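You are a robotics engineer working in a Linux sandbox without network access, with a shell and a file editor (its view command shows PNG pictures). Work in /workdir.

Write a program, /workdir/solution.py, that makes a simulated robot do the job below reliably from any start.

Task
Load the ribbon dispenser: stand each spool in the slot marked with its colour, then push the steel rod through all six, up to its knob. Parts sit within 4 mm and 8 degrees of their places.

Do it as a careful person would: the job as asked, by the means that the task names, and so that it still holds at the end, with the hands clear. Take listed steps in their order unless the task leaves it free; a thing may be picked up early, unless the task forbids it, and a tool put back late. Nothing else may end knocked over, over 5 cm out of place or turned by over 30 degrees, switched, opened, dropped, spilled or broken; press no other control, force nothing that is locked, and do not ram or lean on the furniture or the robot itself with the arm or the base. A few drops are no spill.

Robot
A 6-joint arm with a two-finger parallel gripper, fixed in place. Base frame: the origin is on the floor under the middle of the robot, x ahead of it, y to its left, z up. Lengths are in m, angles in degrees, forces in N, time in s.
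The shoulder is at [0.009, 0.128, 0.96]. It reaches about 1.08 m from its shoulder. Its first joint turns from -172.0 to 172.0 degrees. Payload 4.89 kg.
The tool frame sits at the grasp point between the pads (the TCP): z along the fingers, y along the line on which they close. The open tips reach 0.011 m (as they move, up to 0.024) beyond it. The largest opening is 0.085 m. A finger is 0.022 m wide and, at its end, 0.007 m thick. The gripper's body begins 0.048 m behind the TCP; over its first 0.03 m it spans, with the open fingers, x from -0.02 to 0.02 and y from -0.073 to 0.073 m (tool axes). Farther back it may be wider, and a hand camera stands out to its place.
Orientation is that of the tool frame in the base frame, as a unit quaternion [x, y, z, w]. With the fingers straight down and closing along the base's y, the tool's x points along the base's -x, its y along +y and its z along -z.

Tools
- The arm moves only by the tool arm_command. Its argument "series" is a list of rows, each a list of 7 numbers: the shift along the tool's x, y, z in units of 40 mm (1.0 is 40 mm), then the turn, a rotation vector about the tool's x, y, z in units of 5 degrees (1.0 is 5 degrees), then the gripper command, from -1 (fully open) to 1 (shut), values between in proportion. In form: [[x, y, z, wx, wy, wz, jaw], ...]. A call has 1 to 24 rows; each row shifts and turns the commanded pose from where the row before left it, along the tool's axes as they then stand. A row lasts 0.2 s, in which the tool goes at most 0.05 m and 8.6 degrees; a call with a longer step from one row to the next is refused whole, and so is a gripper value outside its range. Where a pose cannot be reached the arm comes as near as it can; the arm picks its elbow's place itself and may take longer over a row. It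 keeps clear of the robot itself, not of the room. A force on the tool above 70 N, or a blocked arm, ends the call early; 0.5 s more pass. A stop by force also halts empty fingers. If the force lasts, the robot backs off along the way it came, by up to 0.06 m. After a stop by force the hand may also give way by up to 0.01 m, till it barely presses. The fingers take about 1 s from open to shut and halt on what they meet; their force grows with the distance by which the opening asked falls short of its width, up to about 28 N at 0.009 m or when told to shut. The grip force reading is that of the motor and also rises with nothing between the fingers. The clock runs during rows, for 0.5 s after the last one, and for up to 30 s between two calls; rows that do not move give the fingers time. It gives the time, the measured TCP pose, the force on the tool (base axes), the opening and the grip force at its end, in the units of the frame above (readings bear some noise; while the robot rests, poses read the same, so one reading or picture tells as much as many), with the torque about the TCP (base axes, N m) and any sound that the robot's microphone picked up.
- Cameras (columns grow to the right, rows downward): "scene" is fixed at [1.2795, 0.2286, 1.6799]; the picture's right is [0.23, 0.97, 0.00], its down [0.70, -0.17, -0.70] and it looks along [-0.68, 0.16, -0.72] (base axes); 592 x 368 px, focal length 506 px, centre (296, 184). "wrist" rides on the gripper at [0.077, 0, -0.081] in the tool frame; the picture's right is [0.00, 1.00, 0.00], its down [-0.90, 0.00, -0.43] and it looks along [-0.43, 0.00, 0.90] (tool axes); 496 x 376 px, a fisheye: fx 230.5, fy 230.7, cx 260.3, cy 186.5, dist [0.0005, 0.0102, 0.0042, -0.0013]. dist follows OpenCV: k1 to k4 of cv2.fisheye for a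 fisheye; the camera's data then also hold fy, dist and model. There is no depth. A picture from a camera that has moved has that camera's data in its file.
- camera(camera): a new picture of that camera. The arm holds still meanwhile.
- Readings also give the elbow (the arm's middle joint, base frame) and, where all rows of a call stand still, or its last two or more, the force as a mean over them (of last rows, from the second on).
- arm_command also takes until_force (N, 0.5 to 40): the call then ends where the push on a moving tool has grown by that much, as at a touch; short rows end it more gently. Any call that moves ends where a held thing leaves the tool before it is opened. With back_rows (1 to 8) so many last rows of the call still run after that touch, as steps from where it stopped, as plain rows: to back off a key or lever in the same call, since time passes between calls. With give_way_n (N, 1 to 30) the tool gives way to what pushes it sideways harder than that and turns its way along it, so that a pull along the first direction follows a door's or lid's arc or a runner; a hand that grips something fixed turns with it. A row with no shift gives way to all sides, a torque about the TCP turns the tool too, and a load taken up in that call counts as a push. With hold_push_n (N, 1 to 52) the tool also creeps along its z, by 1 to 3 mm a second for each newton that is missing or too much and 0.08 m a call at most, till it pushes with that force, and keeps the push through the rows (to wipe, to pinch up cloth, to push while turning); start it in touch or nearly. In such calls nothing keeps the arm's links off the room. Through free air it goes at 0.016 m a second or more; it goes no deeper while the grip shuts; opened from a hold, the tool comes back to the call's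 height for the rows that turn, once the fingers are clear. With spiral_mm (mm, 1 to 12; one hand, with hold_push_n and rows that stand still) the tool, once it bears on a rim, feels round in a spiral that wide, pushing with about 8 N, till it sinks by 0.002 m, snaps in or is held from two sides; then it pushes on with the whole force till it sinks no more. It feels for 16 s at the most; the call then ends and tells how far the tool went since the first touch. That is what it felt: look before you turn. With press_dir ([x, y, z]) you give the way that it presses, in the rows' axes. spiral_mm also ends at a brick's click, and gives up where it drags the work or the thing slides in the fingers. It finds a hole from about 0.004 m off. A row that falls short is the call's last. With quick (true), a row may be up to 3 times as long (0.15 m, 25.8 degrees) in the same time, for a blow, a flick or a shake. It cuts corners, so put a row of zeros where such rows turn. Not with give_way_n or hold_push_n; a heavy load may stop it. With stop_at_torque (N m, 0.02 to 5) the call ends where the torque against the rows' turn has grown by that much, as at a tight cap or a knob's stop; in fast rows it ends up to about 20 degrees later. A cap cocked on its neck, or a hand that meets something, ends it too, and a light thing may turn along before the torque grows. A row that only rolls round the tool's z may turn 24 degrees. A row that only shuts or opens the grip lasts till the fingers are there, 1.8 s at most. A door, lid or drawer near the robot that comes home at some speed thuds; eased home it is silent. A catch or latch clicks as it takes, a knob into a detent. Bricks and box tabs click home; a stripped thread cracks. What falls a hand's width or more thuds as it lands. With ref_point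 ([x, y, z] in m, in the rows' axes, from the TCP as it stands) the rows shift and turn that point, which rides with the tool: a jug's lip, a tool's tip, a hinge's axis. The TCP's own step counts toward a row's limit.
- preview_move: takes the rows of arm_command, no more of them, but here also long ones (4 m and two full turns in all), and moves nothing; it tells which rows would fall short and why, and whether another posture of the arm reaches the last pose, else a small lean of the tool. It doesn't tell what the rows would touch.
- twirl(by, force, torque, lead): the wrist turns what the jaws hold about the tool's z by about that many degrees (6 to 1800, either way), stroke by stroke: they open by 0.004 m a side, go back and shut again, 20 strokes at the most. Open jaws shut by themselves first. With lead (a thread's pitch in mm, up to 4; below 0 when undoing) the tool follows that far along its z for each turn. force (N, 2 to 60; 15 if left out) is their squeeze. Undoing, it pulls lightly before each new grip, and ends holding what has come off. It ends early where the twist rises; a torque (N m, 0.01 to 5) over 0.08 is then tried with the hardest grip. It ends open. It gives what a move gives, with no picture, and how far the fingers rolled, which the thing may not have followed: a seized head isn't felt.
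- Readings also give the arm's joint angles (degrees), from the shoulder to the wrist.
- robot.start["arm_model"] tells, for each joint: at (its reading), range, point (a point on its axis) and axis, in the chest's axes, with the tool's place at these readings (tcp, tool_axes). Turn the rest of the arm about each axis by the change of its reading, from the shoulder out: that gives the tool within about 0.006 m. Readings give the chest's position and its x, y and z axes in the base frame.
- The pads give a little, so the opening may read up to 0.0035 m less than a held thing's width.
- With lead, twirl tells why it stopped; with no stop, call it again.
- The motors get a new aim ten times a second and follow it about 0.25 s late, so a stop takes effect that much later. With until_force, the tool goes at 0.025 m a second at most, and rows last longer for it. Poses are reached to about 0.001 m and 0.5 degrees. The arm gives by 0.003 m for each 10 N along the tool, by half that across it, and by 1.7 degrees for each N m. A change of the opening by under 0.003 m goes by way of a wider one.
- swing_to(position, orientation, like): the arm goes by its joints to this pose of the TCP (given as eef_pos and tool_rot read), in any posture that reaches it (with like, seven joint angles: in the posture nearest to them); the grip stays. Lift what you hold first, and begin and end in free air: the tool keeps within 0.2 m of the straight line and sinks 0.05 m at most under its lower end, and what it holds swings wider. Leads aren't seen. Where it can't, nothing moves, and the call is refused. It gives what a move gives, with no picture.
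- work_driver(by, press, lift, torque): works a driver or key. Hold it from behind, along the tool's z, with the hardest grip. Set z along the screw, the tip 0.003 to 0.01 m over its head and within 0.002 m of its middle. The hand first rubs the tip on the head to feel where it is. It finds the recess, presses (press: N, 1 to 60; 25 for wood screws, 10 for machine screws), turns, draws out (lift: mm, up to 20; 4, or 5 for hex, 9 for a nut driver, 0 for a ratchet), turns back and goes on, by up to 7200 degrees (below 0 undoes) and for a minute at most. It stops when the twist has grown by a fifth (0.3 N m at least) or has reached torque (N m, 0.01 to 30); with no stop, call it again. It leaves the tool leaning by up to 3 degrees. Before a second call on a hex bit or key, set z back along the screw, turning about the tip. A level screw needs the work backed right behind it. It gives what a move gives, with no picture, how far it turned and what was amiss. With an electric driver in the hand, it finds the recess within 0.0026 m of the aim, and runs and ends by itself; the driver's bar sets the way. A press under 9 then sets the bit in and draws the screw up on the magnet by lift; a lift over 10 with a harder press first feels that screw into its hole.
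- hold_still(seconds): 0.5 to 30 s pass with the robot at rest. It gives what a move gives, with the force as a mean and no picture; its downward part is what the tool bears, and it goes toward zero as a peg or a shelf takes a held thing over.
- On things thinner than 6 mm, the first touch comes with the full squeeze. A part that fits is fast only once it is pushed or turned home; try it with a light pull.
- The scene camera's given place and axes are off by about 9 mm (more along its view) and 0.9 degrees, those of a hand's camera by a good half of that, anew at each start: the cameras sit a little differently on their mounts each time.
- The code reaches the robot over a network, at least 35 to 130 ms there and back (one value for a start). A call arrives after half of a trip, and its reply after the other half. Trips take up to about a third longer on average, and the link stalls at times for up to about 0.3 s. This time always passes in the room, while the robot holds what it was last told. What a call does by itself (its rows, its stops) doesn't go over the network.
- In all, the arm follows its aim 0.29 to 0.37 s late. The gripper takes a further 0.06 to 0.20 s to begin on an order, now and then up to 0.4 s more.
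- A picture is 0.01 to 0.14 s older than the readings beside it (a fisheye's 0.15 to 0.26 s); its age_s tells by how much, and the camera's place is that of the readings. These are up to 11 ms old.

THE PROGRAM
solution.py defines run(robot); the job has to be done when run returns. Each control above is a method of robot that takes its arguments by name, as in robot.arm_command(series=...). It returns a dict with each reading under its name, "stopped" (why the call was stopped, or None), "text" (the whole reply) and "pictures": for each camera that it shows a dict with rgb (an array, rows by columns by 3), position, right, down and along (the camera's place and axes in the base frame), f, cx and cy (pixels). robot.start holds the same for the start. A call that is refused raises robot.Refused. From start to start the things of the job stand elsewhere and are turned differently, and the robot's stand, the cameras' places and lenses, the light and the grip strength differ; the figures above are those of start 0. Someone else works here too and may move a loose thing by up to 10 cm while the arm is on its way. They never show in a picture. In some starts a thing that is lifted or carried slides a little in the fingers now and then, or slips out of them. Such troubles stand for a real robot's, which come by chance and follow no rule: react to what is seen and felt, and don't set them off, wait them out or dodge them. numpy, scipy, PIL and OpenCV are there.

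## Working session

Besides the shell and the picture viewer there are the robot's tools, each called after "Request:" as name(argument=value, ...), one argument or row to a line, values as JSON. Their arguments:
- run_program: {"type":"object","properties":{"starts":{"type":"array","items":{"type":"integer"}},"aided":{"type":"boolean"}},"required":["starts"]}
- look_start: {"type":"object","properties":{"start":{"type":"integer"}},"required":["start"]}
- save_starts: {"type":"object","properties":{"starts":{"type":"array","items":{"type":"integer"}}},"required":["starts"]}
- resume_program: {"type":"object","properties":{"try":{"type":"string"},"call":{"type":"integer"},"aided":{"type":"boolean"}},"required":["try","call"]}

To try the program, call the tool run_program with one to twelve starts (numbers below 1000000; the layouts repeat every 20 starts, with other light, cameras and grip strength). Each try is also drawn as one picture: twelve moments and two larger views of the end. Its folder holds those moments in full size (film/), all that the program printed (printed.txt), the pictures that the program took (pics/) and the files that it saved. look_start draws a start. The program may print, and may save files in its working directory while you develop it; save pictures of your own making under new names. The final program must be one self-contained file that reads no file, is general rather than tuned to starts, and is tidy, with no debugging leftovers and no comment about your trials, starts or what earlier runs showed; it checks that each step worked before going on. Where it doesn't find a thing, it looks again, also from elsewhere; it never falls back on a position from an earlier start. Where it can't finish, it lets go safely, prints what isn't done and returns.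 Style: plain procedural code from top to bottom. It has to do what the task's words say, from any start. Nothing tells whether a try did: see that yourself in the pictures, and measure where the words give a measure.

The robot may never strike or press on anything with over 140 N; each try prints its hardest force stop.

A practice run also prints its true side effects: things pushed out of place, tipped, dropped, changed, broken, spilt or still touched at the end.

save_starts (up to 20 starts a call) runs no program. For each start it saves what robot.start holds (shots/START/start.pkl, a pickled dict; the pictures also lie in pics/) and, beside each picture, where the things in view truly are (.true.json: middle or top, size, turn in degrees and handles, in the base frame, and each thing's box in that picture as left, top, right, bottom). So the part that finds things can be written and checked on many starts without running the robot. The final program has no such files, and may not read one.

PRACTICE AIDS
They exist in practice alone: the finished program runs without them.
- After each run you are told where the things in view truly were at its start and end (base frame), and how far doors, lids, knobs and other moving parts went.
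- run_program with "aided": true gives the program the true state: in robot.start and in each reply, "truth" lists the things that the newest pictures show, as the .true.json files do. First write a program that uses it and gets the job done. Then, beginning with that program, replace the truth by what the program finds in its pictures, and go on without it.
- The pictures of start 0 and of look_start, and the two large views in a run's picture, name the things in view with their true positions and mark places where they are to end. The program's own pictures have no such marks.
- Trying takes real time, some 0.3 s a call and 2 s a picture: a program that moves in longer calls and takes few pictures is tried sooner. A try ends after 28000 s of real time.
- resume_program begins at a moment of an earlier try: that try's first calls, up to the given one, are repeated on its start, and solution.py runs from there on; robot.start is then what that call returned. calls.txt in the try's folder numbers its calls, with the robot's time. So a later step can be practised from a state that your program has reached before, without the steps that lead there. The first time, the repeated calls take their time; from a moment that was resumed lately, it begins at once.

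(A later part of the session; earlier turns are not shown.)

View /tmp/m.png

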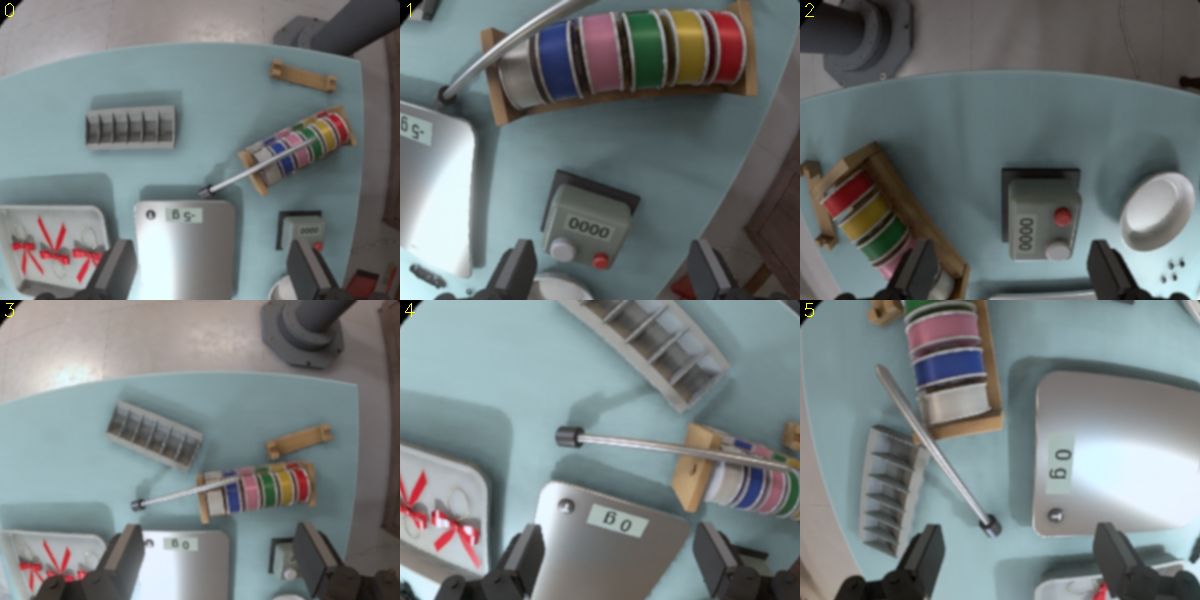

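```bash
cd /workdir && wc -l src/*.py && cat src/1_head.py src/2_vision.py
```

```text
  251 src/1_head.py
  278 src/2_vision.py
  149 src/3_motion.py
  231 src/4_find.py
  146 src/5_spools.py
  177 src/6_rod.py
   49 src/7_run.py
 1281 total
"""Load the ribbon dispenser: six spools into their marked slots, then the rod through them.

Things are located by fitting simple solid models to the wrist camera's pictures.
A pose is (origin, axes); the x axis of each thing runs along the rod's direction.
"""
import cv2
import numpy as np
from scipy.optimize import least_squares, linear_sum_assignment
from scipy.spatial.transform import Rotation

UP = np.array([0.0, 0.0, 1.0])
COLOURS = ("red", "gold", "green", "pink", "blue", "white")

# Hue, tolerance of the hue, least and greatest saturation.
TINTS = {
    "red": (357, 16, 0.55, 2.0), "gold": (44.5, 10, 0.45, 2.0), "green": (135, 26, 0.38, 2.0),
    "pink": (342, 20, 0.20, 0.58), "blue": (228, 20, 0.40, 2.0), "wood": (25.5, 11, 0.28, 2.0),
    "table": (186, 30, 0.115, 0.45),
}
TABLE_RGB = np.array([0.845, 1.06, 1.095], np.float32)

# Sizes of the things, in m. The table's height is measured anew along with the camera's mount.
NOMINAL_TABLE_HEIGHT = 0.705
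SLOT_PITCH = 0.026
PLATE_X = 0.0895
AXIS_HEIGHT = 0.041
SPOOL_RADIUS = 0.027
SPOOL_HALF_WIDTH = 0.010
HOLDER_AXIS_HEIGHT = 0.031
ROD_REACH = 0.188
ROD_RADIUS = 0.004
KNOB_REACH = 0.013
KNOB_WIDTH = 0.0195
ROD_IN_REST = (np.array([0.090, 0.0, 0.020]), np.eye(3))

# How far beyond the TCP the things are held, and the TCP's height over the table on its ways.
SPOOL_DEPTH = 0.009
ROD_DEPTH = 0.014
CARRY_HEIGHT = 0.115

# The openings with which the fingers come to a thing and leave it.
SPOOL_OPENING = 0.069
ROD_OPENING = 0.029

# The least soundness of a fit at which a thing counts as seen.
SOUND = {"dispenser": 0.38, "holder": 0.3, "rest": 0.4, "rod": 0.35}
# The least share of its edges that a loose thing must show.
LEAST_SUPPORT = 0.62
STANDS = ("dispenser", "holder", "rest")

# The arm: upper arm and forearm together, then the offsets of the wrist and the length of the hand.
ARM_LENGTH = 0.817
WRIST_OFFSETS = (0.134, 0.100)
HAND_LENGTH = 0.242

# The wrist camera's nominal mount in the tool frame.
CAMERA_PLACE = np.array([0.077, 0.0, -0.0815])
CAMERA_AXES = np.array([[0, 1, 0], [-0.9026, 0, -0.4305], [-0.4305, 0, 0.9026]]).T

state = {}


class Unfinished(Exception):
    """The job cannot be carried on."""


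# ---------------------------------------------------------------- geometry

def turn(axis, degrees):
    return Rotation.from_euler(axis, degrees, degrees=True).as_matrix()


def unit(v):
    return v / (np.linalg.norm(v, axis=-1, keepdims=True) + 1e-12)


def ramp(value, low, high):
    return np.clip((value - low) / (high - low), 0, 1)


def wrap(degrees, middle, period):
    return (degrees - middle + period / 2) % period - period / 2 + middle


def heading(pose):
    return np.degrees(np.arctan2(pose[1][1, 0], pose[1][0, 0]))


def slope(pose):
    return np.degrees(np.arcsin(np.clip(pose[1][2, 0], -1, 1)))


def point(pose, x, y, z):
    return pose[0] + pose[1] @ np.array([x, y, z], float)


def shifted(pose, x, y, z):
    return point(pose, x, y, z), pose[1]


def turned(pose, axis, degrees):
    return pose[0], pose[1] @ turn(axis, degrees)


def raised(pose, height):
    return pose[0] + height * UP, pose[1]


def compose(outer, inner):
    return outer[0] + outer[1] @ inner[0], outer[1] @ inner[1]


def relative(outer, pose):
    return outer[1].T @ (pose[0] - outer[0]), outer[1].T @ pose[1]


def nudged(pose, change):
    """The pose shifted (m) and turned (degrees) along its own axes."""
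    return compose(pose, (change[:3], Rotation.from_rotvec(change[3:6], degrees=True).as_matrix()))


def difference(pose, other):
    """The change that nudges the pose onto the other."""
    shift, axes = relative(pose, other)
    return np.r_[shift, Rotation.from_matrix(axes).as_rotvec(degrees=True)]


# ---------------------------------------------------------------- solid models

def box(tint, centre, half):
    return {"round": False, "tint": tint, "pose": (np.array(centre, float), np.eye(3)), "half": np.array(half)}


def cylinder(tint, x, half_length, radius):
    return {**box(tint, (x, 0, 0), (half_length, radius, radius)), "round": True}


def placed(solids, pose, tint=None):
    return [{**s, "pose": compose(pose, s["pose"]), "tint": tint or s["tint"]} for s in solids]


def slot_x(slot):
    return (slot - 2.5) * SLOT_PITCH


def dispenser_model(labels=()):
    """Origin on the table; the labels lie on the -y side, the entry hole at the +x end."""
    solids = [box("wood", (side * (PLATE_X - 0.0043), 0, 0.028), (0.0043, 0.034, 0.028)) for side in (-1, 1)]
    solids.append(box("wood", (0, 0, 0.0128), (0.081, 0.0339, 0.0128)))
    solids.append(box("white" if labels else "label", (0, -0.0303, 0.0129), (0.0782, 0.0037, 0.0129)))
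    for slot, colour in enumerate(labels):
        if colour != "white":
            solids.append(box(colour, (slot_x(slot), -0.0302, 0.0259), (0.0111, 0.0032, 0.0001)))
            solids.append(box(colour, (slot_x(slot), -0.0341, 0.016), (0.0111, 0.0001, 0.006)))
    return solids


def spool_model(colour):
    solids = [cylinder("white", side * 0.0093, 0.0007, SPOOL_RADIUS) for side in (-1, 1)]
    solids += [cylinder(colour, 0, 0.0086, 0.0255), cylinder("bore", 0, 0.01015, 0.007)]
    if colour == "white":
        return solids + [cylinder("white face", side * 0.01, 0.00005, SPOOL_RADIUS) for side in (-1, 1)]
    return solids + [cylinder(colour, 0, 0.01005, 0.0237), cylinder("white", 0, 0.0101, 0.0112)]


def holder_model():
    return [box("grey", (0, 0, 0.0075), (0.080, 0.034, 0.0075))]


def rest_model():
    posts = [box("wood", (x, y, 0.011), (0.006, 0.0047, 0.011)) for x in (-0.053, 0.053) for y in (-0.0092, 0.0092)]
    return [box("wood", (0, 0, 0.004), (0.060, 0.014, 0.004))] + posts


def spool_hull():
    return [cylinder("hidden", 0, SPOOL_HALF_WIDTH + 0.002, SPOOL_RADIUS + 0.001)]


def rod_model():
    """Origin where the knob is gripped; the tip points along -x."""
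    return [cylinder("grey", -0.097, 0.085, ROD_RADIUS), cylinder("grey", -0.185, 0.003, 0.0022),
            cylinder("black", -0.002, 0.010, 0.0098), cylinder("black", 0.009, 0.001, 0.006)]


def tip_reach(gap):
    """How far the finger tips stand beyond the TCP at this opening."""
    return np.interp(gap, (0, 0.02, 0.04, 0.054, 0.07, 0.085), (0.024, 0.0235, 0.0215, 0.0185, 0.0155, 0.011))


def hand_model(gap):
    tip = tip_reach(gap)
    solids = [box("hidden", (0, 0, -0.063), (0.02, 0.073, 0.015))]
    for side in (-1, 1):
        solids.append(box("hidden", (0, side * (gap / 2 + 0.004), tip - 0.019), (0.012, 0.005, 0.02)))
        solids.append(box("hidden", (0, side * (gap / 2 + 0.015), tip - 0.055), (0.018, 0.022, 0.02)))
    return solids


def cast(origin, rays, solids):
    """For each ray, the distance to the first solid and that solid's tint."""
    nearest = np.full(len(rays), np.inf)
    index = np.full(len(rays), len(solids))
    for i, solid in enumerate(solids):
        centre, axes = solid["pose"]
        o, d, half = (origin - centre) @ axes, rays @ axes + 1e-12, solid["half"]
        a, b = (-half - o) / d, (half - o) / d
        enter, leave = np.minimum(a, b).max(1), np.maximum(a, b).min(1)
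        if solid["round"]:
            square = d[:, 1] ** 2 + d[:, 2] ** 2
            middle = -(d[:, 1:] @ o[1:]) / square
            span = np.sqrt(np.maximum(middle ** 2 - (o[1:] @ o[1:] - half[1] ** 2) / square, 0))
            enter, leave = np.maximum(enter, middle - span), np.minimum(leave, middle + span)
        hit = (enter < leave) & (enter > 0) & (enter < nearest)
        nearest[hit], index[hit] = enter[hit], i
    return nearest, np.array([s["tint"] for s in solids] + ["table"])[index]


def distances(points, solids):
    """For each point, about how far it is from the nearest solid; below 0 inside one."""
    nearest = np.full(len(points), np.inf)
    for solid in solids:
        local = np.abs((points - solid["pose"][0]) @ solid["pose"][1])
        if solid["round"]:
            local[:, 1] = np.hypot(local[:, 1], local[:, 2])
        nearest = np.minimum(nearest, (local - solid["half"]).max(1))
    return nearest


def outline(solid, eye, spacing):
    """Points and tangents along a solid's edges and its contour as seen from the eye."""
    centre, axes = solid["pose"]
    half = solid["half"]
    points, tangents, lines = [], [], []
    if solid["round"]:
        angle = np.linspace(0, 2 * np.pi, max(8, int(2 * np.pi * half[1] / spacing)), endpoint=False)
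        for side in (-1, 1):
            points.append(np.c_[np.full_like(angle, side), np.cos(angle), np.sin(angle)] * half)
            tangents.append(np.c_[0 * angle, -np.sin(angle), np.cos(angle)])
            o = (eye - centre) @ axes
            graze = np.arctan2(o[2], o[1]) + side * np.arccos(min(1, half[1] / (np.hypot(o[1], o[2]) + 1e-9)))
            lines.append((0, np.array([0, np.cos(graze), np.sin(graze)])))
    else:
        lines = [(k, np.roll([0, a, b], k)) for k in range(3) for a in (-1, 1) for b in (-1, 1) if half[k] > 0.001]
    for k, middle in lines:
        count = max(2, int(2 * half[k] / spacing))
        along = (np.arange(count) + 0.5) / count * 2 - 1
        points.append((middle + along[:, None] * np.eye(3)[k]) * half)
        tangents.append(np.tile(np.eye(3)[k], (count, 1)))
    return centre + np.vstack(points) @ axes.T, np.vstack(tangents) @ axes.T


# ---------------------------------------------------------------- pictures

def balanced(rgb):
    """The picture without the colour casts of camera and lamps, as told by the table: the greenest pale surface."""
    shares = (rgb + 1) / (rgb.mean(-1, keepdims=True) + 1)
    pale = (rgb.mean(-1) > 35) & (rgb.max(-1) < 250) & (np.abs(shares - TABLE_RGB) < (0.22, 0.12, 0.22)).all(-1)
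    if pale.sum() < 5000:
        return rgb
    table = pale & (np.abs(shares[..., 1] - np.percentile(shares[pale, 1], 90)) < 0.03)
    sums = np.dstack([shares * table[..., None], table])
    sums = cv2.blur(cv2.blur(sums, (61, 61)), (61, 61)) + 0.05 * sums.mean((0, 1)) + 1e-6
    return rgb * TABLE_RGB * sums[..., 3:] / sums[..., :3]


def tint_maps(rgb):
    """For each tint, how well each pixel matches it, from 0 to 1."""
    hue, saturation, value = cv2.split(cv2.cvtColor((rgb + 3) / 258, cv2.COLOR_RGB2HSV))
    maps = {}
    for name, (middle, width, least, most) in TINTS.items():
        maps[name] = (ramp(np.abs(wrap(hue - middle, 0, 360)), 1.25 * width, 0.75 * width)
                      * ramp(saturation, 0.75 * least, 1.25 * least) * ramp(saturation, most + 0.08, most - 0.08))
    weight = cv2.blur(maps["table"], (121, 121)) + 0.01
    overall = (value * maps["table"]).sum() / (maps["table"].sum() + 1)
    shade = value * weight / (cv2.blur(value * maps["table"], (121, 121)) + 0.01 * overall + 1e-6)
    grey = ramp(saturation, 0.30, 0.18) * (1 - maps["table"])
    maps["black"] = ramp(shade, 0.55, 0.3) * ramp(saturation, 0.45, 0.3)
    maps["white"] = maps["white face"] = grey * ramp(shade, 0.45, 1.0)
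    maps["grey"] = grey * ramp(shade, 0.2, 0.4)
    maps["table"] = maps["table"] * ramp(shade, 0.2, 0.4)
    maps["label"] = np.minimum(sum(maps[colour] for colour in COLOURS if colour != "white"), 1)
    maps["bore"] = 0 * grey
    return {name: image.astype(np.float32) for name, image in maps.items()}


def make_view(picture, reading):
    axes = np.array([picture["right"], picture["down"], picture["along"]]).T @ CAMERA_AXES.T
    rgb = balanced(cv2.GaussianBlur(picture["rgb"].astype(np.float32), (0, 0), 0.7))
    light = cv2.GaussianBlur(100 * (picture["rgb"].astype(np.float32) / 100) ** 2.2, (0, 0), 0.7)
    return {"rgb": rgb, "light": light, "maps": tint_maps(rgb), "gap": reading["finger_gap"],
            "tool": (np.array(reading["eef_pos"]), Rotation.from_matrix(axes).as_matrix()),
            "focal": np.array([picture["f"], picture["fy"]]),
            "centre": np.array([picture["cx"], picture["cy"]]), "dist": np.array(picture["dist"])}


def camera_pose(view, mount=None):
    return compose(view["tool"], nudged((CAMERA_PLACE, CAMERA_AXES), state["mount"] if mount is None else mount))


def project(view, points, mount=None):
    eye, axes = camera_pose(view, mount)
    local = (points - eye) @ axes
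    radius = np.hypot(local[..., 0], local[..., 1]) + 1e-12
    angle = np.minimum(np.arctan2(radius, local[..., 2]), 1.6)
    bent = angle * np.polyval([*view["dist"][::-1], 1], angle ** 2)
    return view["centre"] + view["focal"] * local[..., :2] * (bent / radius)[..., None]


def in_frame(view, pixels):
    size = np.array(view["rgb"].shape[1::-1])
    inside = ((pixels > 2) & (pixels < size - 3)).all(-1)
    return inside & (np.linalg.norm((pixels - view["centre"]) / view["focal"], axis=-1) < 1.08)


def sample(image, pixels):
    """The image's values at a two-dimensional array of pixels."""
    return cv2.remap(image, pixels.astype(np.float32), None, cv2.INTER_LINEAR)


def visible(view, points, others=()):
    eye = camera_pose(view)[0]
    depth, _ = cast(eye, unit(points - eye), placed(hand_model(view["gap"]), view["tool"]) + list(others))
    return in_frame(view, project(view, points)) & (depth > np.linalg.norm(points - eye, axis=1) - 0.001)


def borders(view, solids, others, offsets, spacing=4):
    """Where the view should show one tint next to another, so many pixels to either side of an edge.

    Gives the points on the edges, the steps to one side, and the tints on that side and the other.
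    """
    eye = camera_pose(view)[0]
    pixel = np.linalg.norm(solids[0]["pose"][0] - eye) / view["focal"][0]
    points, tangents = map(np.vstack, zip(*[outline(s, eye, spacing * pixel) for s in solids]))
    keep = visible(view, points, solids + list(others))
    points, tangents = points[keep], tangents[keep]
    step = unit(np.cross(tangents, points - eye)) * np.linalg.norm(points - eye, axis=1)[:, None] / view["focal"][0]
    points, step = np.tile(points, (len(offsets), 1)), np.vstack([step * offset for offset in offsets])
    scene = solids + list(others) + placed(hand_model(view["gap"]), view["tool"])
    left, right = (cast(eye, unit(points + side * step - eye), scene)[1] for side in (1, -1))
    keep = (left != right) & (left != "hidden") & (right != "hidden")
    keep &= in_frame(view, project(view, points + step)) & in_frame(view, project(view, points - step))
    return points[keep], step[keep], left[keep], right[keep]


def contrast(view, at_left, at_right, left, right):
    """How well pairs of pixels (one row for each border) show the expected tints, up to 1."""
    a, b = sample(view["rgb"], at_left), sample(view["rgb"], at_right)
    result = 0.25 * ramp(np.abs(a - b).sum(-1) / ((a + b).sum(-1) + 40), 0.01, 0.12)
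    for tint in set(left) | set(right):
        sign = (left == tint).astype(float) - (right == tint)
        rows = sign != 0
        image = view["maps"][tint]
        result[rows] += 0.375 * sign[rows, None] * (sample(image, at_left[rows]) - sample(image, at_right[rows]))
    return result


def rate(views, model, pose, others=(), changes=np.zeros((1, 6)), offsets=(1.5, 3)):
    """How well the model fits the views after each of these changes of its pose."""
    turns = Rotation.from_rotvec(changes[:, 3:], degrees=True).as_matrix()
    turns = pose[1] @ turns @ pose[1].T
    shifts = pose[0] + changes[:, :3] @ pose[1].T
    total, count = np.zeros(len(changes)), 10
    for view in views:
        found = borders(view, placed(model, pose), others, offsets)
        points, step, left, right = (part[::1 + len(found[0]) // 400] for part in found)
        if len(points):
            sides = [project(view, np.tensordot(points + side * step - pose[0], turns, (1, 2)) + shifts)
                     for side in (1, -1)]
            total += contrast(view, *sides, left, right).sum(0)
            count += len(points)
    return total / count


def search(views, model, pose, spread, others=()):
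    """The best fitting pose within about this spread (m and degrees along the pose's axes), and its rating."""
    random = np.random.default_rng(0)
    for scale, count, offsets in ((1, 600, (3, 7)), (0.5, 300, (2, 5)), (0.25, 200, (1.5, 3)), (0.12, 200, (1.5, 3))):
        changes = random.uniform(-1, 1, (count, 6)) * spread * scale
        changes[0] = 0
        ratings = rate(views, model, pose, others, changes, offsets)
        pose = nudged(pose, changes[ratings.argmax()])
    return pose, ratings.max()


def match_edges(view, solids, others, reach):
    """Pairs the model's edges with edges in the picture: points, their pixels, and the edges' normals."""
    points, step, left, right = borders(view, solids, others, (0.4,), spacing=3)
    if not len(points):
        return np.zeros((0, 3)), np.zeros((0, 2)), np.zeros((0, 2))
    pixels = project(view, points)
    normals = unit(project(view, points + step) - pixels)
    across = np.arange(-reach, reach + 0.01, 0.125)
    line, n = pixels[:, None] + across[:, None] * normals[:, None], normals[:, None]
    rise = sum(sample(view["light"], line + k * n) - sample(view["light"], line - k * n) for k in (0.3, 0.6, 0.9))
    rise = np.linalg.norm(rise, axis=-1)
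    merit = rise * contrast(view, line + 1.2 * n, line - 1.2 * n, left, right)
    merit[:, 1:-1] *= (rise[:, 1:-1] >= rise[:, :-2]) & (rise[:, 1:-1] >= rise[:, 2:])
    merit[:, [0, -1]] = 0
    keep = merit.max(1) > 0.5
    return points[keep], line[np.arange(len(line)), merit.argmax(1)][keep], normals[keep]


def refine(views, model, pose, spread, others=(), reaches=(3, 2, 2)):
    """The pose that lays the model's edges on those in the views; spread says how far it may be off."""
    spread, amount = np.array(spread), np.zeros(6)
    for reach in reaches:
        current = nudged(pose, amount * spread)
        matches = [match_edges(view, placed(model, current), others, reach) for view in views]

        def errors(x):
            origin, axes = nudged(pose, x * spread)
            return np.concatenate([0.4 * x] + [
                ((project(view, (points - current[0]) @ current[1] @ axes.T + origin) - pixels) * normals).sum(1)
                for view, (points, pixels, normals) in zip(views, matches)])

        amount = least_squares(errors, amount, loss="cauchy", f_scale=reach / 4, max_nfev=25).x
    return nudged(pose, amount * spread)


def fit_mount(views, model, poses):
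    """Fits the camera's mount and one pose of the model to views that each have a pose of their own."""
    spread = np.array([0.02, 0.02, 0.02, 0, 0, 10, 0.008, 0.008, 0.008, 1, 1, 1])
    pose, amount = poses[0], np.r_[np.zeros(6), state["mount"] / spread[6:]]
    for reach in (3, 3, 2, 2):
        matches = [match_edges(view, placed(model, own), (), reach) for view, own in zip(views, poses)]

        def errors(x):
            origin, axes = nudged(pose, x[:6] * spread[:6])
            return np.concatenate([0.4 * x] + [
                ((project(view, (points - own[0]) @ own[1] @ axes.T + origin, x[6:] * spread[6:]) - pixels)
                 * normals).sum(1) for view, own, (points, pixels, normals) in zip(views, poses, matches)])

        fit = least_squares(errors, amount, loss="soft_l1" if reach > 2 else "cauchy", f_scale=0.5, max_nfev=40)
        amount = fit.x
        state["mount"] = amount[6:] * spread[6:]
        poses = [nudged(pose, amount[:6] * spread[:6])] * len(views)
    return poses[0], np.median(np.abs(fit.fun))


def soundness(views, model, pose, others=()):
    """The poorer of the ratings of the model's lengthwise and crosswise edges."""
    sums, counts = np.zeros(2), np.full(2, 4)
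    for view in views:
        points, step, left, right = borders(view, placed(model, pose), others, (1.5, 3))
        if len(points):
            values = contrast(view, *(project(view, points + s * step)[:, None] for s in (1, -1)), left, right)
            crosswise = (np.abs(unit(step) @ pose[1][:, 0]) > 0.4).astype(int)
            sums += np.bincount(crosswise, values[:, 0], 2)
            counts += np.bincount(crosswise, minlength=2)
    return (sums / counts).min()


def support(view, model, pose, others=()):
    """The share of the model's edges along which the view has an edge too, whatever its tints."""
    points, step, _, _ = borders(view, placed(model, pose), others, (1,), spacing=3)
    if not len(points):
        return 0.0
    pixels, image = project(view, points), np.log(view["rgb"] + 10)
    normals = unit(project(view, points + step) - pixels)[:, None]
    line = pixels[:, None] + np.linspace(-1, 1, 5)[:, None] * normals
    across, along = (np.linalg.norm(sample(image, line + way) - sample(image, line - way), axis=-1)
                     for way in (normals, normals[..., ::-1] * (1, -1)))
    return (ramp(across, 0.04, 0.12) * ramp(across / (along + 1e-4), 2, 4)).max(1).sum() / (len(points) + 10)


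def coverage(views, model, pose, tint, others=()):
    """How much of the model's surface of this tint shows that tint; small if little of it is in sight."""
    solids = placed(model, pose)
    body = next(solid for solid in solids if solid["tint"] == tint and solid["half"][0] > 0.005)
    points = body["pose"][0] + np.random.default_rng(2).uniform(-0.8, 0.8, (200, 3)) * body["half"] @ pose[1].T
    total, count = 0, 15
    for view in views:
        eye = camera_pose(view)[0]
        depth, tints = cast(eye, unit(points - eye), solids)
        tinted = np.char.startswith(tints, tint)
        surface = eye + unit(points - eye)[tinted] * depth[tinted, None]
        surface = surface[visible(view, surface, others)]
        if len(surface):
            total += sample(view["maps"][tint], project(view, surface)[None]).sum()
            count += len(surface)
    return total / count


def patches(view, tints, height, size, count):
    """The places at this height where the view shows the clearest patches of these tints and about this size."""
    cell = 0.004
    line = np.arange(-0.55, 0.55, cell)
    eye = camera_pose(view)[0]
    grid = np.stack(np.broadcast_arrays(eye[0] + line[:, None], eye[1] + line, height), -1)
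    pixels = project(view, grid)
    shown = sum(sample(view["maps"][tint], pixels) for tint in tints)
    shown *= visible(view, grid.reshape(-1, 3)).reshape(shown.shape)
    disc = cv2.getStructuringElement(cv2.MORPH_ELLIPSE, (int(1.6 * size / cell) | 1,) * 2)
    wide = cv2.morphologyEx(cv2.dilate(shown, np.ones((3, 3))), cv2.MORPH_OPEN, disc)
    blurs = [cv2.GaussianBlur(np.maximum(shown - wide, 0), (0, 0), k * size / cell) for k in (0.4, 1.0)]
    on_table = ramp(cv2.blur(sample(view["maps"]["table"], pixels), (55, 55)), 0.05, 0.2)
    strength = (blurs[0] - 0.8 * blurs[1]) * on_table
    peaks = (strength == cv2.dilate(strength, np.ones((7, 7)))) & (strength > 0.015)
    return grid[peaks][np.argsort(-strength[peaks])][:count]


def best_fit(views, model, guesses, spread, others=()):
    """Tries the model around each guess; gives the best pose and its soundness."""
    changes = np.random.default_rng(1).uniform(-1, 1, (150, 6)) * spread
    changes[0] = 0
    rough = []
    for guess in guesses:
        ratings = rate(views, model, guess, others, changes, (2, 5))
        rough.append((ratings.max(), nudged(guess, changes[ratings.argmax()])))
    rough.sort(key=lambda entry: -entry[0])
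    fits = [search(views, model, pose, 0.7 * np.array(spread), others) for _, pose in rough[:5]]
    if not fits:
        return None, 0.0
    pose = max(fits, key=lambda fit: fit[1])[0]
    return pose, soundness(views, model, pose, others)


def read_colours(view, pose, y, z):
    """The colours at six slots' places on a thing, and how clearly the faintest one but white shows."""
    votes = np.zeros((6, len(COLOURS)))
    for slot in range(6):
        points = np.array([point(pose, slot_x(slot) + x, y + dy, z)
                           for x in np.linspace(-0.005, 0.005, 5) for dy in (-0.001, 0.001)])
        pixels, seen = project(view, points)[None], visible(view, points)
        votes[slot] = [np.mean(sample(view["maps"][colour], pixels)[0] * seen) for colour in COLOURS]
    order = linear_sum_assignment(-votes)[1]
    return [COLOURS[i] for i in order], min(votes[slot, i] for slot, i in enumerate(order) if COLOURS[i] != "white")
```

```bash
cd /workdir && cat src/3_motion.py src/4_find.py
```

```text
# ---------------------------------------------------------------- the arm

def hand_axes(yaw, pitch=0.0):
    """Fingers down. The camera sits on the side opposite the yaw; a pitch above 0 leans the tips its way."""
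    return turn("z", yaw) @ np.diag([-1.0, 1.0, -1.0]) @ turn("y", pitch)


def tool_pose():
    reading = state["reading"]
    return np.array(reading["eef_pos"]), Rotation.from_quat(reading["tool_rot"]).as_matrix()


def middle_yaw(position):
    """The hand's yaw at this place when the last joint is at the middle of its range."""
    return np.degrees(np.arctan2(position[1], position[0])) - 10


def hand_yaw(pose):
    return wrap(np.degrees(np.arctan2(-pose[1][0, 1], pose[1][1, 1])), middle_yaw(pose[0]), 360)


def slack(hand):
    """How much farther the arm could stretch with the hand at this pose."""
    wrist = point(hand, 0, 0, -HAND_LENGTH) - state["base"]
    bearing = np.arctan2(wrist[1], wrist[0]) - np.arcsin(min(1, WRIST_OFFSETS[0] / np.linalg.norm(wrist[:2])))
    side = turn("z", np.degrees(bearing))[:, 1]
    forearm_end = wrist - WRIST_OFFSETS[0] * side - WRIST_OFFSETS[1] * unit(np.cross(hand[1][:, 2], side))
    return ARM_LENGTH - np.linalg.norm(forearm_end)


def at_height(position, height):
    return np.array([position[0], position[1], state["table"] + height])


def command(robot, steps, **options):
    """Runs steps (m and degrees) and keeps track of the commanded pose, about which the readings scatter."""
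    jaw = float(np.clip(1 - 2 * state["opening"] / 0.085, -1, 1))
    rows = [[*map(float, step[:3] / 0.04), *map(float, step[3:] / 5), jaw] for step in steps]
    state["reading"] = robot.arm_command(series=rows, **options)
    stopped = state["reading"]["stopped"]
    for step in steps:
        state["aim"] = nudged(state["aim"], step)
    miss = difference(state["aim"], tool_pose())
    if stopped or np.linalg.norm(miss[:3]) > 0.004 or np.linalg.norm(miss[3:]) > 2:
        state.update(aim=tool_pose(), moves=1)
    elif np.any(steps):
        state["moves"] = min(state["moves"] + 1, 12)
        state["aim"] = nudged(state["aim"], miss / state["moves"])
    return stopped


def set_opening(robot, opening):
    state["opening"] = opening
    command(robot, np.zeros((1, 6)))
    return state["reading"]["finger_gap"]


def move(robot, target, speed=0.18, **options):
    """Moves in a straight line and tells whether the move ran to its end."""
    start = state["aim"]
    shift, swing = target[0] - start[0], hand_yaw(target) - hand_yaw(start)
    lean = Rotation.from_matrix((turn("z", swing) @ start[1]).T @ target[1]).as_rotvec(degrees=True)
    count = max(1, np.linalg.norm(shift) / (0.2 * speed), np.hypot(swing, np.linalg.norm(lean)) / 7.5)
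    shares = np.ones(int(np.ceil(count))) if options else np.r_[0.4, np.ones(int(count)), 0.5, 0.2, 0.07]
    steps, last = [], start
    for part in np.cumsum(shares) / shares.sum():
        pose = (start[0] + part * shift,
                turn("z", part * swing) @ start[1] @ Rotation.from_rotvec(part * lean, degrees=True).as_matrix())
        steps.append(difference(last, pose))
        last = pose
    steps += [np.zeros(6)] * 2
    stopped = any(command(robot, steps[first:first + 24], **options) for first in range(0, len(steps), 24))
    return not stopped and np.linalg.norm(tool_pose()[0] - target[0]) < 0.01


def rise(robot, height=CARRY_HEIGHT, speed=0.12):
    position, axes = state["aim"]
    return position[2] > state["table"] + height - 0.003 or move(robot, (at_height(position, height), axes), speed)


def travel(robot, target, speed=0.18):
    """Goes up and then across to this pose, or to the place over it at carrying height."""
    height = max(target[0][2] - state["table"], CARRY_HEIGHT)
    return rise(robot) and move(robot, (at_height(target[0], height), target[1]), speed)


def way_out(hand):
    """The way up that keeps to the plane between the fingers."""
    return unit(UP - hand[1][2, 1] * hand[1][:, 1])


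def lower(robot, target, force=5, way=UP):
    """Comes down this way on a pose, by feel; tells how far short of it the hand ended."""
    drop = max(0.04, state["table"] + CARRY_HEIGHT - target[0][2])
    if travel(robot, (target[0] + drop * way / way[2], target[1]), 0.12):
        move(robot, target, 0.022, until_force=force)
    return np.linalg.norm(tool_pose()[0] - target[0])


def release(robot, opening):
    """Opens the fingers and draws them off what was between them."""
    set_opening(robot, opening)
    position, axes = shifted(state["aim"], -0.004, 0, 0)
    move(robot, (position + 0.022 * way_out(state["aim"]), axes), 0.04)


def look(robot):
    return make_view(robot.camera(camera="wrist")["pictures"]["wrist"], state["reading"])


def look_at(robot, place, yaw, pitch, distance):
    """A view of a place from this distance, or from as near to there as the arm gets with ease."""
    axes = hand_axes(yaw, pitch)
    position = place - axes @ (CAMERA_PLACE + distance * CAMERA_AXES[:, 2])
    position[2] = max(position[2], state["table"] + CARRY_HEIGHT)
    position[:2] *= max(1, 0.36 / np.linalg.norm(position[:2]))
    while slack((position, axes)) < 0.02:
        position[:2] *= 0.99
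    if not (travel(robot, (position, axes)) or travel(robot, (position, axes))) and state["reading"]["stopped"]:
        raise Unfinished("the arm was stopped on its way to a viewpoint")
    return look(robot)


def hand_for(pose):
    """The hand's pose that brings the held thing to this pose."""
    return compose(pose, relative(state["held"], (np.zeros(3), np.eye(3))))


def held_pose():
    return compose(tool_pose(), state["held"])


def holds(width):
    return state["opening"] == 0 and abs(state["reading"]["finger_gap"] - width) < 0.004


def grip(robot, hand, thing, opening, width):
    """Lowers the hand and shuts it on a thing, which the fingers centre; tells whether they hold it."""
    state["opening"] = opening
    if lower(robot, hand, 5, way_out(hand)) < 0.006:
        set_opening(robot, 0)
        offset, axes = relative(tool_pose(), thing)
        state["held"] = offset * (1, 0, 1), axes
    if not holds(width):
        state["failed grips"].append(hand)
        release(robot, opening)
    return holds(width)


# ---------------------------------------------------------------- finding the things

def seat_pose(colour):
    return shifted(state["dispenser"], slot_x(state["labels"].index(colour)), 0, AXIS_HEIGHT)


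def holder_place(x):
    return np.array([x, 0, HOLDER_AXIS_HEIGHT]), np.eye(3)


def stocked_holder(stock):
    return holder_model() + [s for colour, x in stock for s in placed(spool_model(colour), holder_place(x))]


def stand_model(name):
    """The model of the dispenser, the spools' holder or the rod's rest, with what is known to be on it."""
    if name == "dispenser":
        return dispenser_model(state["labels"]) + [
            s for colour in state["loaded"]
            for s in placed(spool_model(colour), relative(state["dispenser"], seat_pose(colour)))]
    if name == "holder":
        return stocked_holder(state["stock"].items() if "stock" in state else [("label", slot_x(i)) for i in range(6)])
    return rest_model() + (placed(rod_model(), ROD_IN_REST) if state["rod at rest"] else [])


def scenery():
    """The solids of all three stands where they were last seen."""
    return [solid for name in STANDS for solid in placed(stand_model(name), state[name])]


def overviews(robot, middle):
    """Views from high over this place, then from around it."""
    for dx, dy, yaw in ((0, 0, 90), (0.12, 0.08, 60), (-0.12, 0.08, 110), (0, -0.12, 90), (0.3, 0, 0), (0, 0.2, 90)):
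        yield look_at(robot, at_height(middle + (dx, dy, 0), 0), yaw, 15, 0.38)


def landmarks(name):
    """The patches that give a stand away: their tints, size, height and possible places along the stand."""
    if name == "dispenser":
        return [(("wood", "label"), 0.09, 0.03, (-0.03, 0, 0.03))]
    if name == "rest":
        return [(("wood",), 0.05, 0.015, (-0.03, 0, 0.03)), (("black",), 0.025, 0.02, (0.088,))]
    if "stock" not in state:
        return [(("blue",), 0.035, 0.05, [slot_x(slot) for slot in range(3)])]
    return [((colour,), 0.035, 0.05, (x,)) for colour, x in state["stock"].items()][:3]


def spot_stand(view, name):
    """The rough pose of a stand if this view shows it."""
    guesses = [(at_height(place - x * turn("z", yaw)[:, 0], 0), turn("z", yaw))
               for tints, size, height, offsets in landmarks(name)
               for place in patches(view, tints, state["table"] + height, size, 6 if "wood" in tints else 3)
               for x in offsets for yaw in range(0, 360, 20)]
    guesses = [guess for guess in guesses
               if visible(view, np.array([point(guess, x, 0, 0.02) for x in (-0.04, 0, 0.04)])).all()]
    pose, sound = best_fit([view], stand_model(name), guesses, (0.016, 0.016, state["doubt"], 0, 0, 11))
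    return pose if sound > SOUND[name] else None


def find_stand(robot, name, middle):
    for view in overviews(robot, middle):
        pose = spot_stand(view, name)
        if pose is not None:
            state[name] = pose
            return
    raise Unfinished(f"the {name} was not found")


def follow_stand(view, name, others=()):
    """Updates a stand's pose from a close view; tells whether it is still about where it was."""
    model = stand_model(name)
    pose = at_height(state[name][0], 0), state[name][1]
    pose, _ = search([view], model, pose, (0.014, 0.014, 0, 0, 0, 6), others)
    pose = refine([view], model, pose, (0.003, 0.003, 0, 0, 0, 2), others)
    if soundness([view], model, pose, others) < SOUND[name]:
        return False
    change = difference(state[name], pose)
    slight = np.linalg.norm(change[:3]) < 0.002 and abs(change[5]) < 1
    state[name] = nudged(state[name], 0.35 * change) if slight else pose
    return True


def inspect_stand(robot, name, swing=0):
    """Looks closely at a stand, after searching for it if it is not where it was."""
    for yaw in (swing, swing, 45, 90 - swing):
        pose = state[name]
        view = look_at(robot, at_height(pose[0], 0.03), wrap(heading(pose), 20, 180) + yaw, 15, 0.21)
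        if follow_stand(view, name):
            return view
        find_stand(robot, name, pose[0])
    raise Unfinished(f"the {name} could not be made out")


def work_area(robot):
    """The middle of the part of the table that the scene camera shows within the arm's reach."""
    scene = robot.start["pictures"]["scene"]
    table = tint_maps(balanced(cv2.GaussianBlur(scene["rgb"].astype(np.float32), (0, 0), 1)))["table"]
    rows, columns = np.indices(table.shape).reshape(2, -1, 1)
    rays = (columns - scene["cx"]) * scene["right"] + (rows - scene["cy"]) * scene["down"]
    rays = rays / scene["f"] + scene["along"]
    places = scene["position"] + rays * (state["table"] - scene["position"][2]) / np.minimum(rays[:, 2:], -0.01)
    near = np.linalg.norm(places - state["base"], axis=1) < 0.95
    return np.average(places, 0, (table.ravel() + 0.001) * near + 1e-9)


def survey(robot):
    """Finds the three stands: first any of them, then the others from there."""
    for view in overviews(robot, work_area(robot)):
        state.update({name: spot_stand(view, name) for name in STANDS})
        found = [state[name][0] for name in STANDS if state[name]]
        if found:
            break
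    else:
        raise Unfinished("the things of the job were not found")
    for name in STANDS:
        if not state[name]:
            find_stand(robot, name, np.mean(found, axis=0))


def study_dispenser(robot):
    """Reads the labels and measures the dispenser's pose, the table's height and the camera's mount."""
    middle, yaw = at_height(state["dispenser"][0], 0.03), wrap(heading(state["dispenser"]), 20, 180)
    views = [look_at(robot, middle, yaw + 90, 25, 0.19)]
    guesses = [nudged(state["dispenser"], np.array([0, 0, 0, 0, 0, flip])) for flip in (0, 180)]
    pose, _ = best_fit(views, dispenser_model(), guesses, (0.02, 0.02, 0.015, 0, 0, 6))
    pose = refine(views, dispenser_model(), pose, (0.01, 0.01, 0.01, 0, 0, 5))
    labels, clearness = read_colours(views[0], pose, -0.030, 0.026)
    if clearness < 0.3:
        return False
    model = dispenser_model(labels)
    views += [look_at(robot, point(pose, x, y, 0.03), yaw + swing, pitch, 0.18) for x, y, swing, pitch in (
        (0, 0, 150, 0), (0.09, 0, 90, -12), (-0.09, 0, 90, 5), (0, 0, 0, 25), (0, 0.08, -30, 0), (0, -0.08, 0, 0))]
    fits = [search([view], model, pose, (0.018, 0.018, 0.008, 0, 0, 3)) for view in views]
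    if min(rating for _, rating in fits) < 0.45:
        return False
    poses = [refine([view], model, fit[0], (0.01, 0.01, 0.01, 0, 0, 3)) for view, fit in zip(views, fits)]
    pose, scatter = fit_mount(views, model, poses)
    if scatter > 0.8 or min(soundness([view], model, pose) for view in views) < SOUND["dispenser"]:
        state["mount"] = np.zeros(6)
        return False
    state.update(dispenser=pose, labels=labels, table=pose[0][2], doubt=0)
    return True


def study_holder(robot):
    """Reads which spool stands where in the holder."""
    view = inspect_stand(robot, "holder")
    colours, clearness = read_colours(view, state["holder"], 0, HOLDER_AXIS_HEIGHT + 0.0255)
    if clearness < 0.3:
        return False
    state["stock"] = {colour: slot_x(slot) for slot, colour in enumerate(colours)}
    return True


def find_loose(robot, name, likely):
    """The pose of the rod or of the spool of a colour, however it lies, and the two views that show it.

    It is sought at the likely poses and wherever its tint shows, beginning under the hand.
    """
    if name == "rod":
        model, tint, size, middle = rod_model(), "black", 0.025, -0.05
        attitudes = [(yaw, 0) for yaw in range(0, 360, 12)]
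        heights, spread = (0.012, 0.04, 0.07), np.array([0.008, 0.008, 0.014, 0, 16, 7])
    else:
        model, tint, size, middle = spool_model(name), name, 0.045, 0
        attitudes = [(0, 90)] + [(yaw, 0) for yaw in range(0, 180, 30)] + [(yaw, 45) for yaw in range(0, 360, 45)]
        heights, spread = (0.012, 0.03, 0.05, 0.07), np.array([0.011, 0.011, 0.011, 0, 22, 20])
    turns, others = [turn("z", yaw) @ turn("y", tilt) for yaw, tilt in attitudes], scenery()

    def fit(views, guesses):
        guesses = [guess for guess in guesses if visible(views[0], guess[0][None])[0]]
        if not guesses:
            return None, 0
        pose, _ = best_fit(views, model, guesses, spread, others)
        pose = refine(views, model, search(views, model, pose, spread / 3, others)[0], spread / 3, others)
        if pose[0][2] < state["table"] + 0.005 - 0.015 * (len(views) == 1):
            return None, 0
        return pose, (min(support(view, model, pose, others) for view in views)
                      * ramp(coverage(views, model, pose, tint, others), 0.2, 0.45)
                      * ramp(rate(views, model, pose, others)[0], 0.05, 0.25))

    for view in overviews(robot, tool_pose()[0]):
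        eye = camera_pose(view)[0]
        leads = [fit([view], likely)] + [
            fit([view], [(place + (eye - place) * (height - 0.03) / (eye - place)[2], axes)
                         for height in heights for axes in turns])
            for place in patches(view, (tint,), state["table"] + 0.03, size, 10)]
        for lead, merit in sorted(leads, key=lambda entry: -entry[1])[:3]:
            if merit < LEAST_SUPPORT / 2:
                break
            views = [look_at(robot, point(lead, middle, 0, 0), yaw, 0, 0.22) for yaw in (110, 0)]
            way = unit(eye - lead[0])
            pose, merit = fit(views, [(lead[0] + way * nearer, axes)
                                      for nearer in (-0.03, -0.015, 0, 0.015, 0.03) for axes in [lead[1]] + turns])
            if merit > LEAST_SUPPORT:
                return pose, views
    raise Unfinished("the rod was not found" if name == "rod" else f"the {name} spool was not found")


def bareness(views, points):
    """How surely the views show bare table under each of these points, from 0 to 1."""
    ground = points * (1, 1, 0) + state["table"] * UP
    pixels = [project(view, ground) for view in views]
    return np.max([sample(cv2.erode(view["maps"]["table"], np.ones((11, 11))), at[None])[0] * in_frame(view, at)
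                   for view, at in zip(views, pixels)], axis=0)


def choose_hand(options, opening, views):
    """Of options (cost, the hand's pose, ...), the cheapest one that leaves the hand room and has not failed."""
    bulk = [box("hidden", (0, 0, -0.15), (0.04, 0.045, 0.07)), box("hidden", (0.07, 0, -0.095), (0.035, 0.025, 0.025))]
    hull = np.vstack([outline(solid, UP, 0.009)[0] for solid in hand_model(opening)]
                     + [outline(solid, UP, 0.025)[0] for solid in bulk])
    solids, best = scenery(), (np.inf, None)
    for option in sorted(options, key=lambda entry: entry[0]):
        cost, hand = option[:2]
        if cost >= best[0]:
            break
        points = hand[0] + hull @ hand[1].T
        heights = points[:, 2] - state["table"]
        room = min(heights.min() + 0.003, distances(np.vstack([points, points + 0.02 * way_out(hand)]), solids).min())
        cost += 1000 * max(0, 0.002 - room) + 1000 * max(0, 0.012 - slack(raised(hand, 0.07)))
        cost += 0.1 * max(0, abs(hand_yaw(hand) - middle_yaw(hand[0])) - 150)
        cost += sum(3 for failed in state["failed grips"]
                    if np.linalg.norm(difference(failed, hand) / np.repeat((0.02, 25), 3)) < 1)
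        if hand[1][2, 2] > -0.87:
            cost += 0.03 * np.sum((1 - bareness(views, points)) * (heights < 0.06))
        if cost < best[0]:
            best = cost, option
    return best[1][1:]
```

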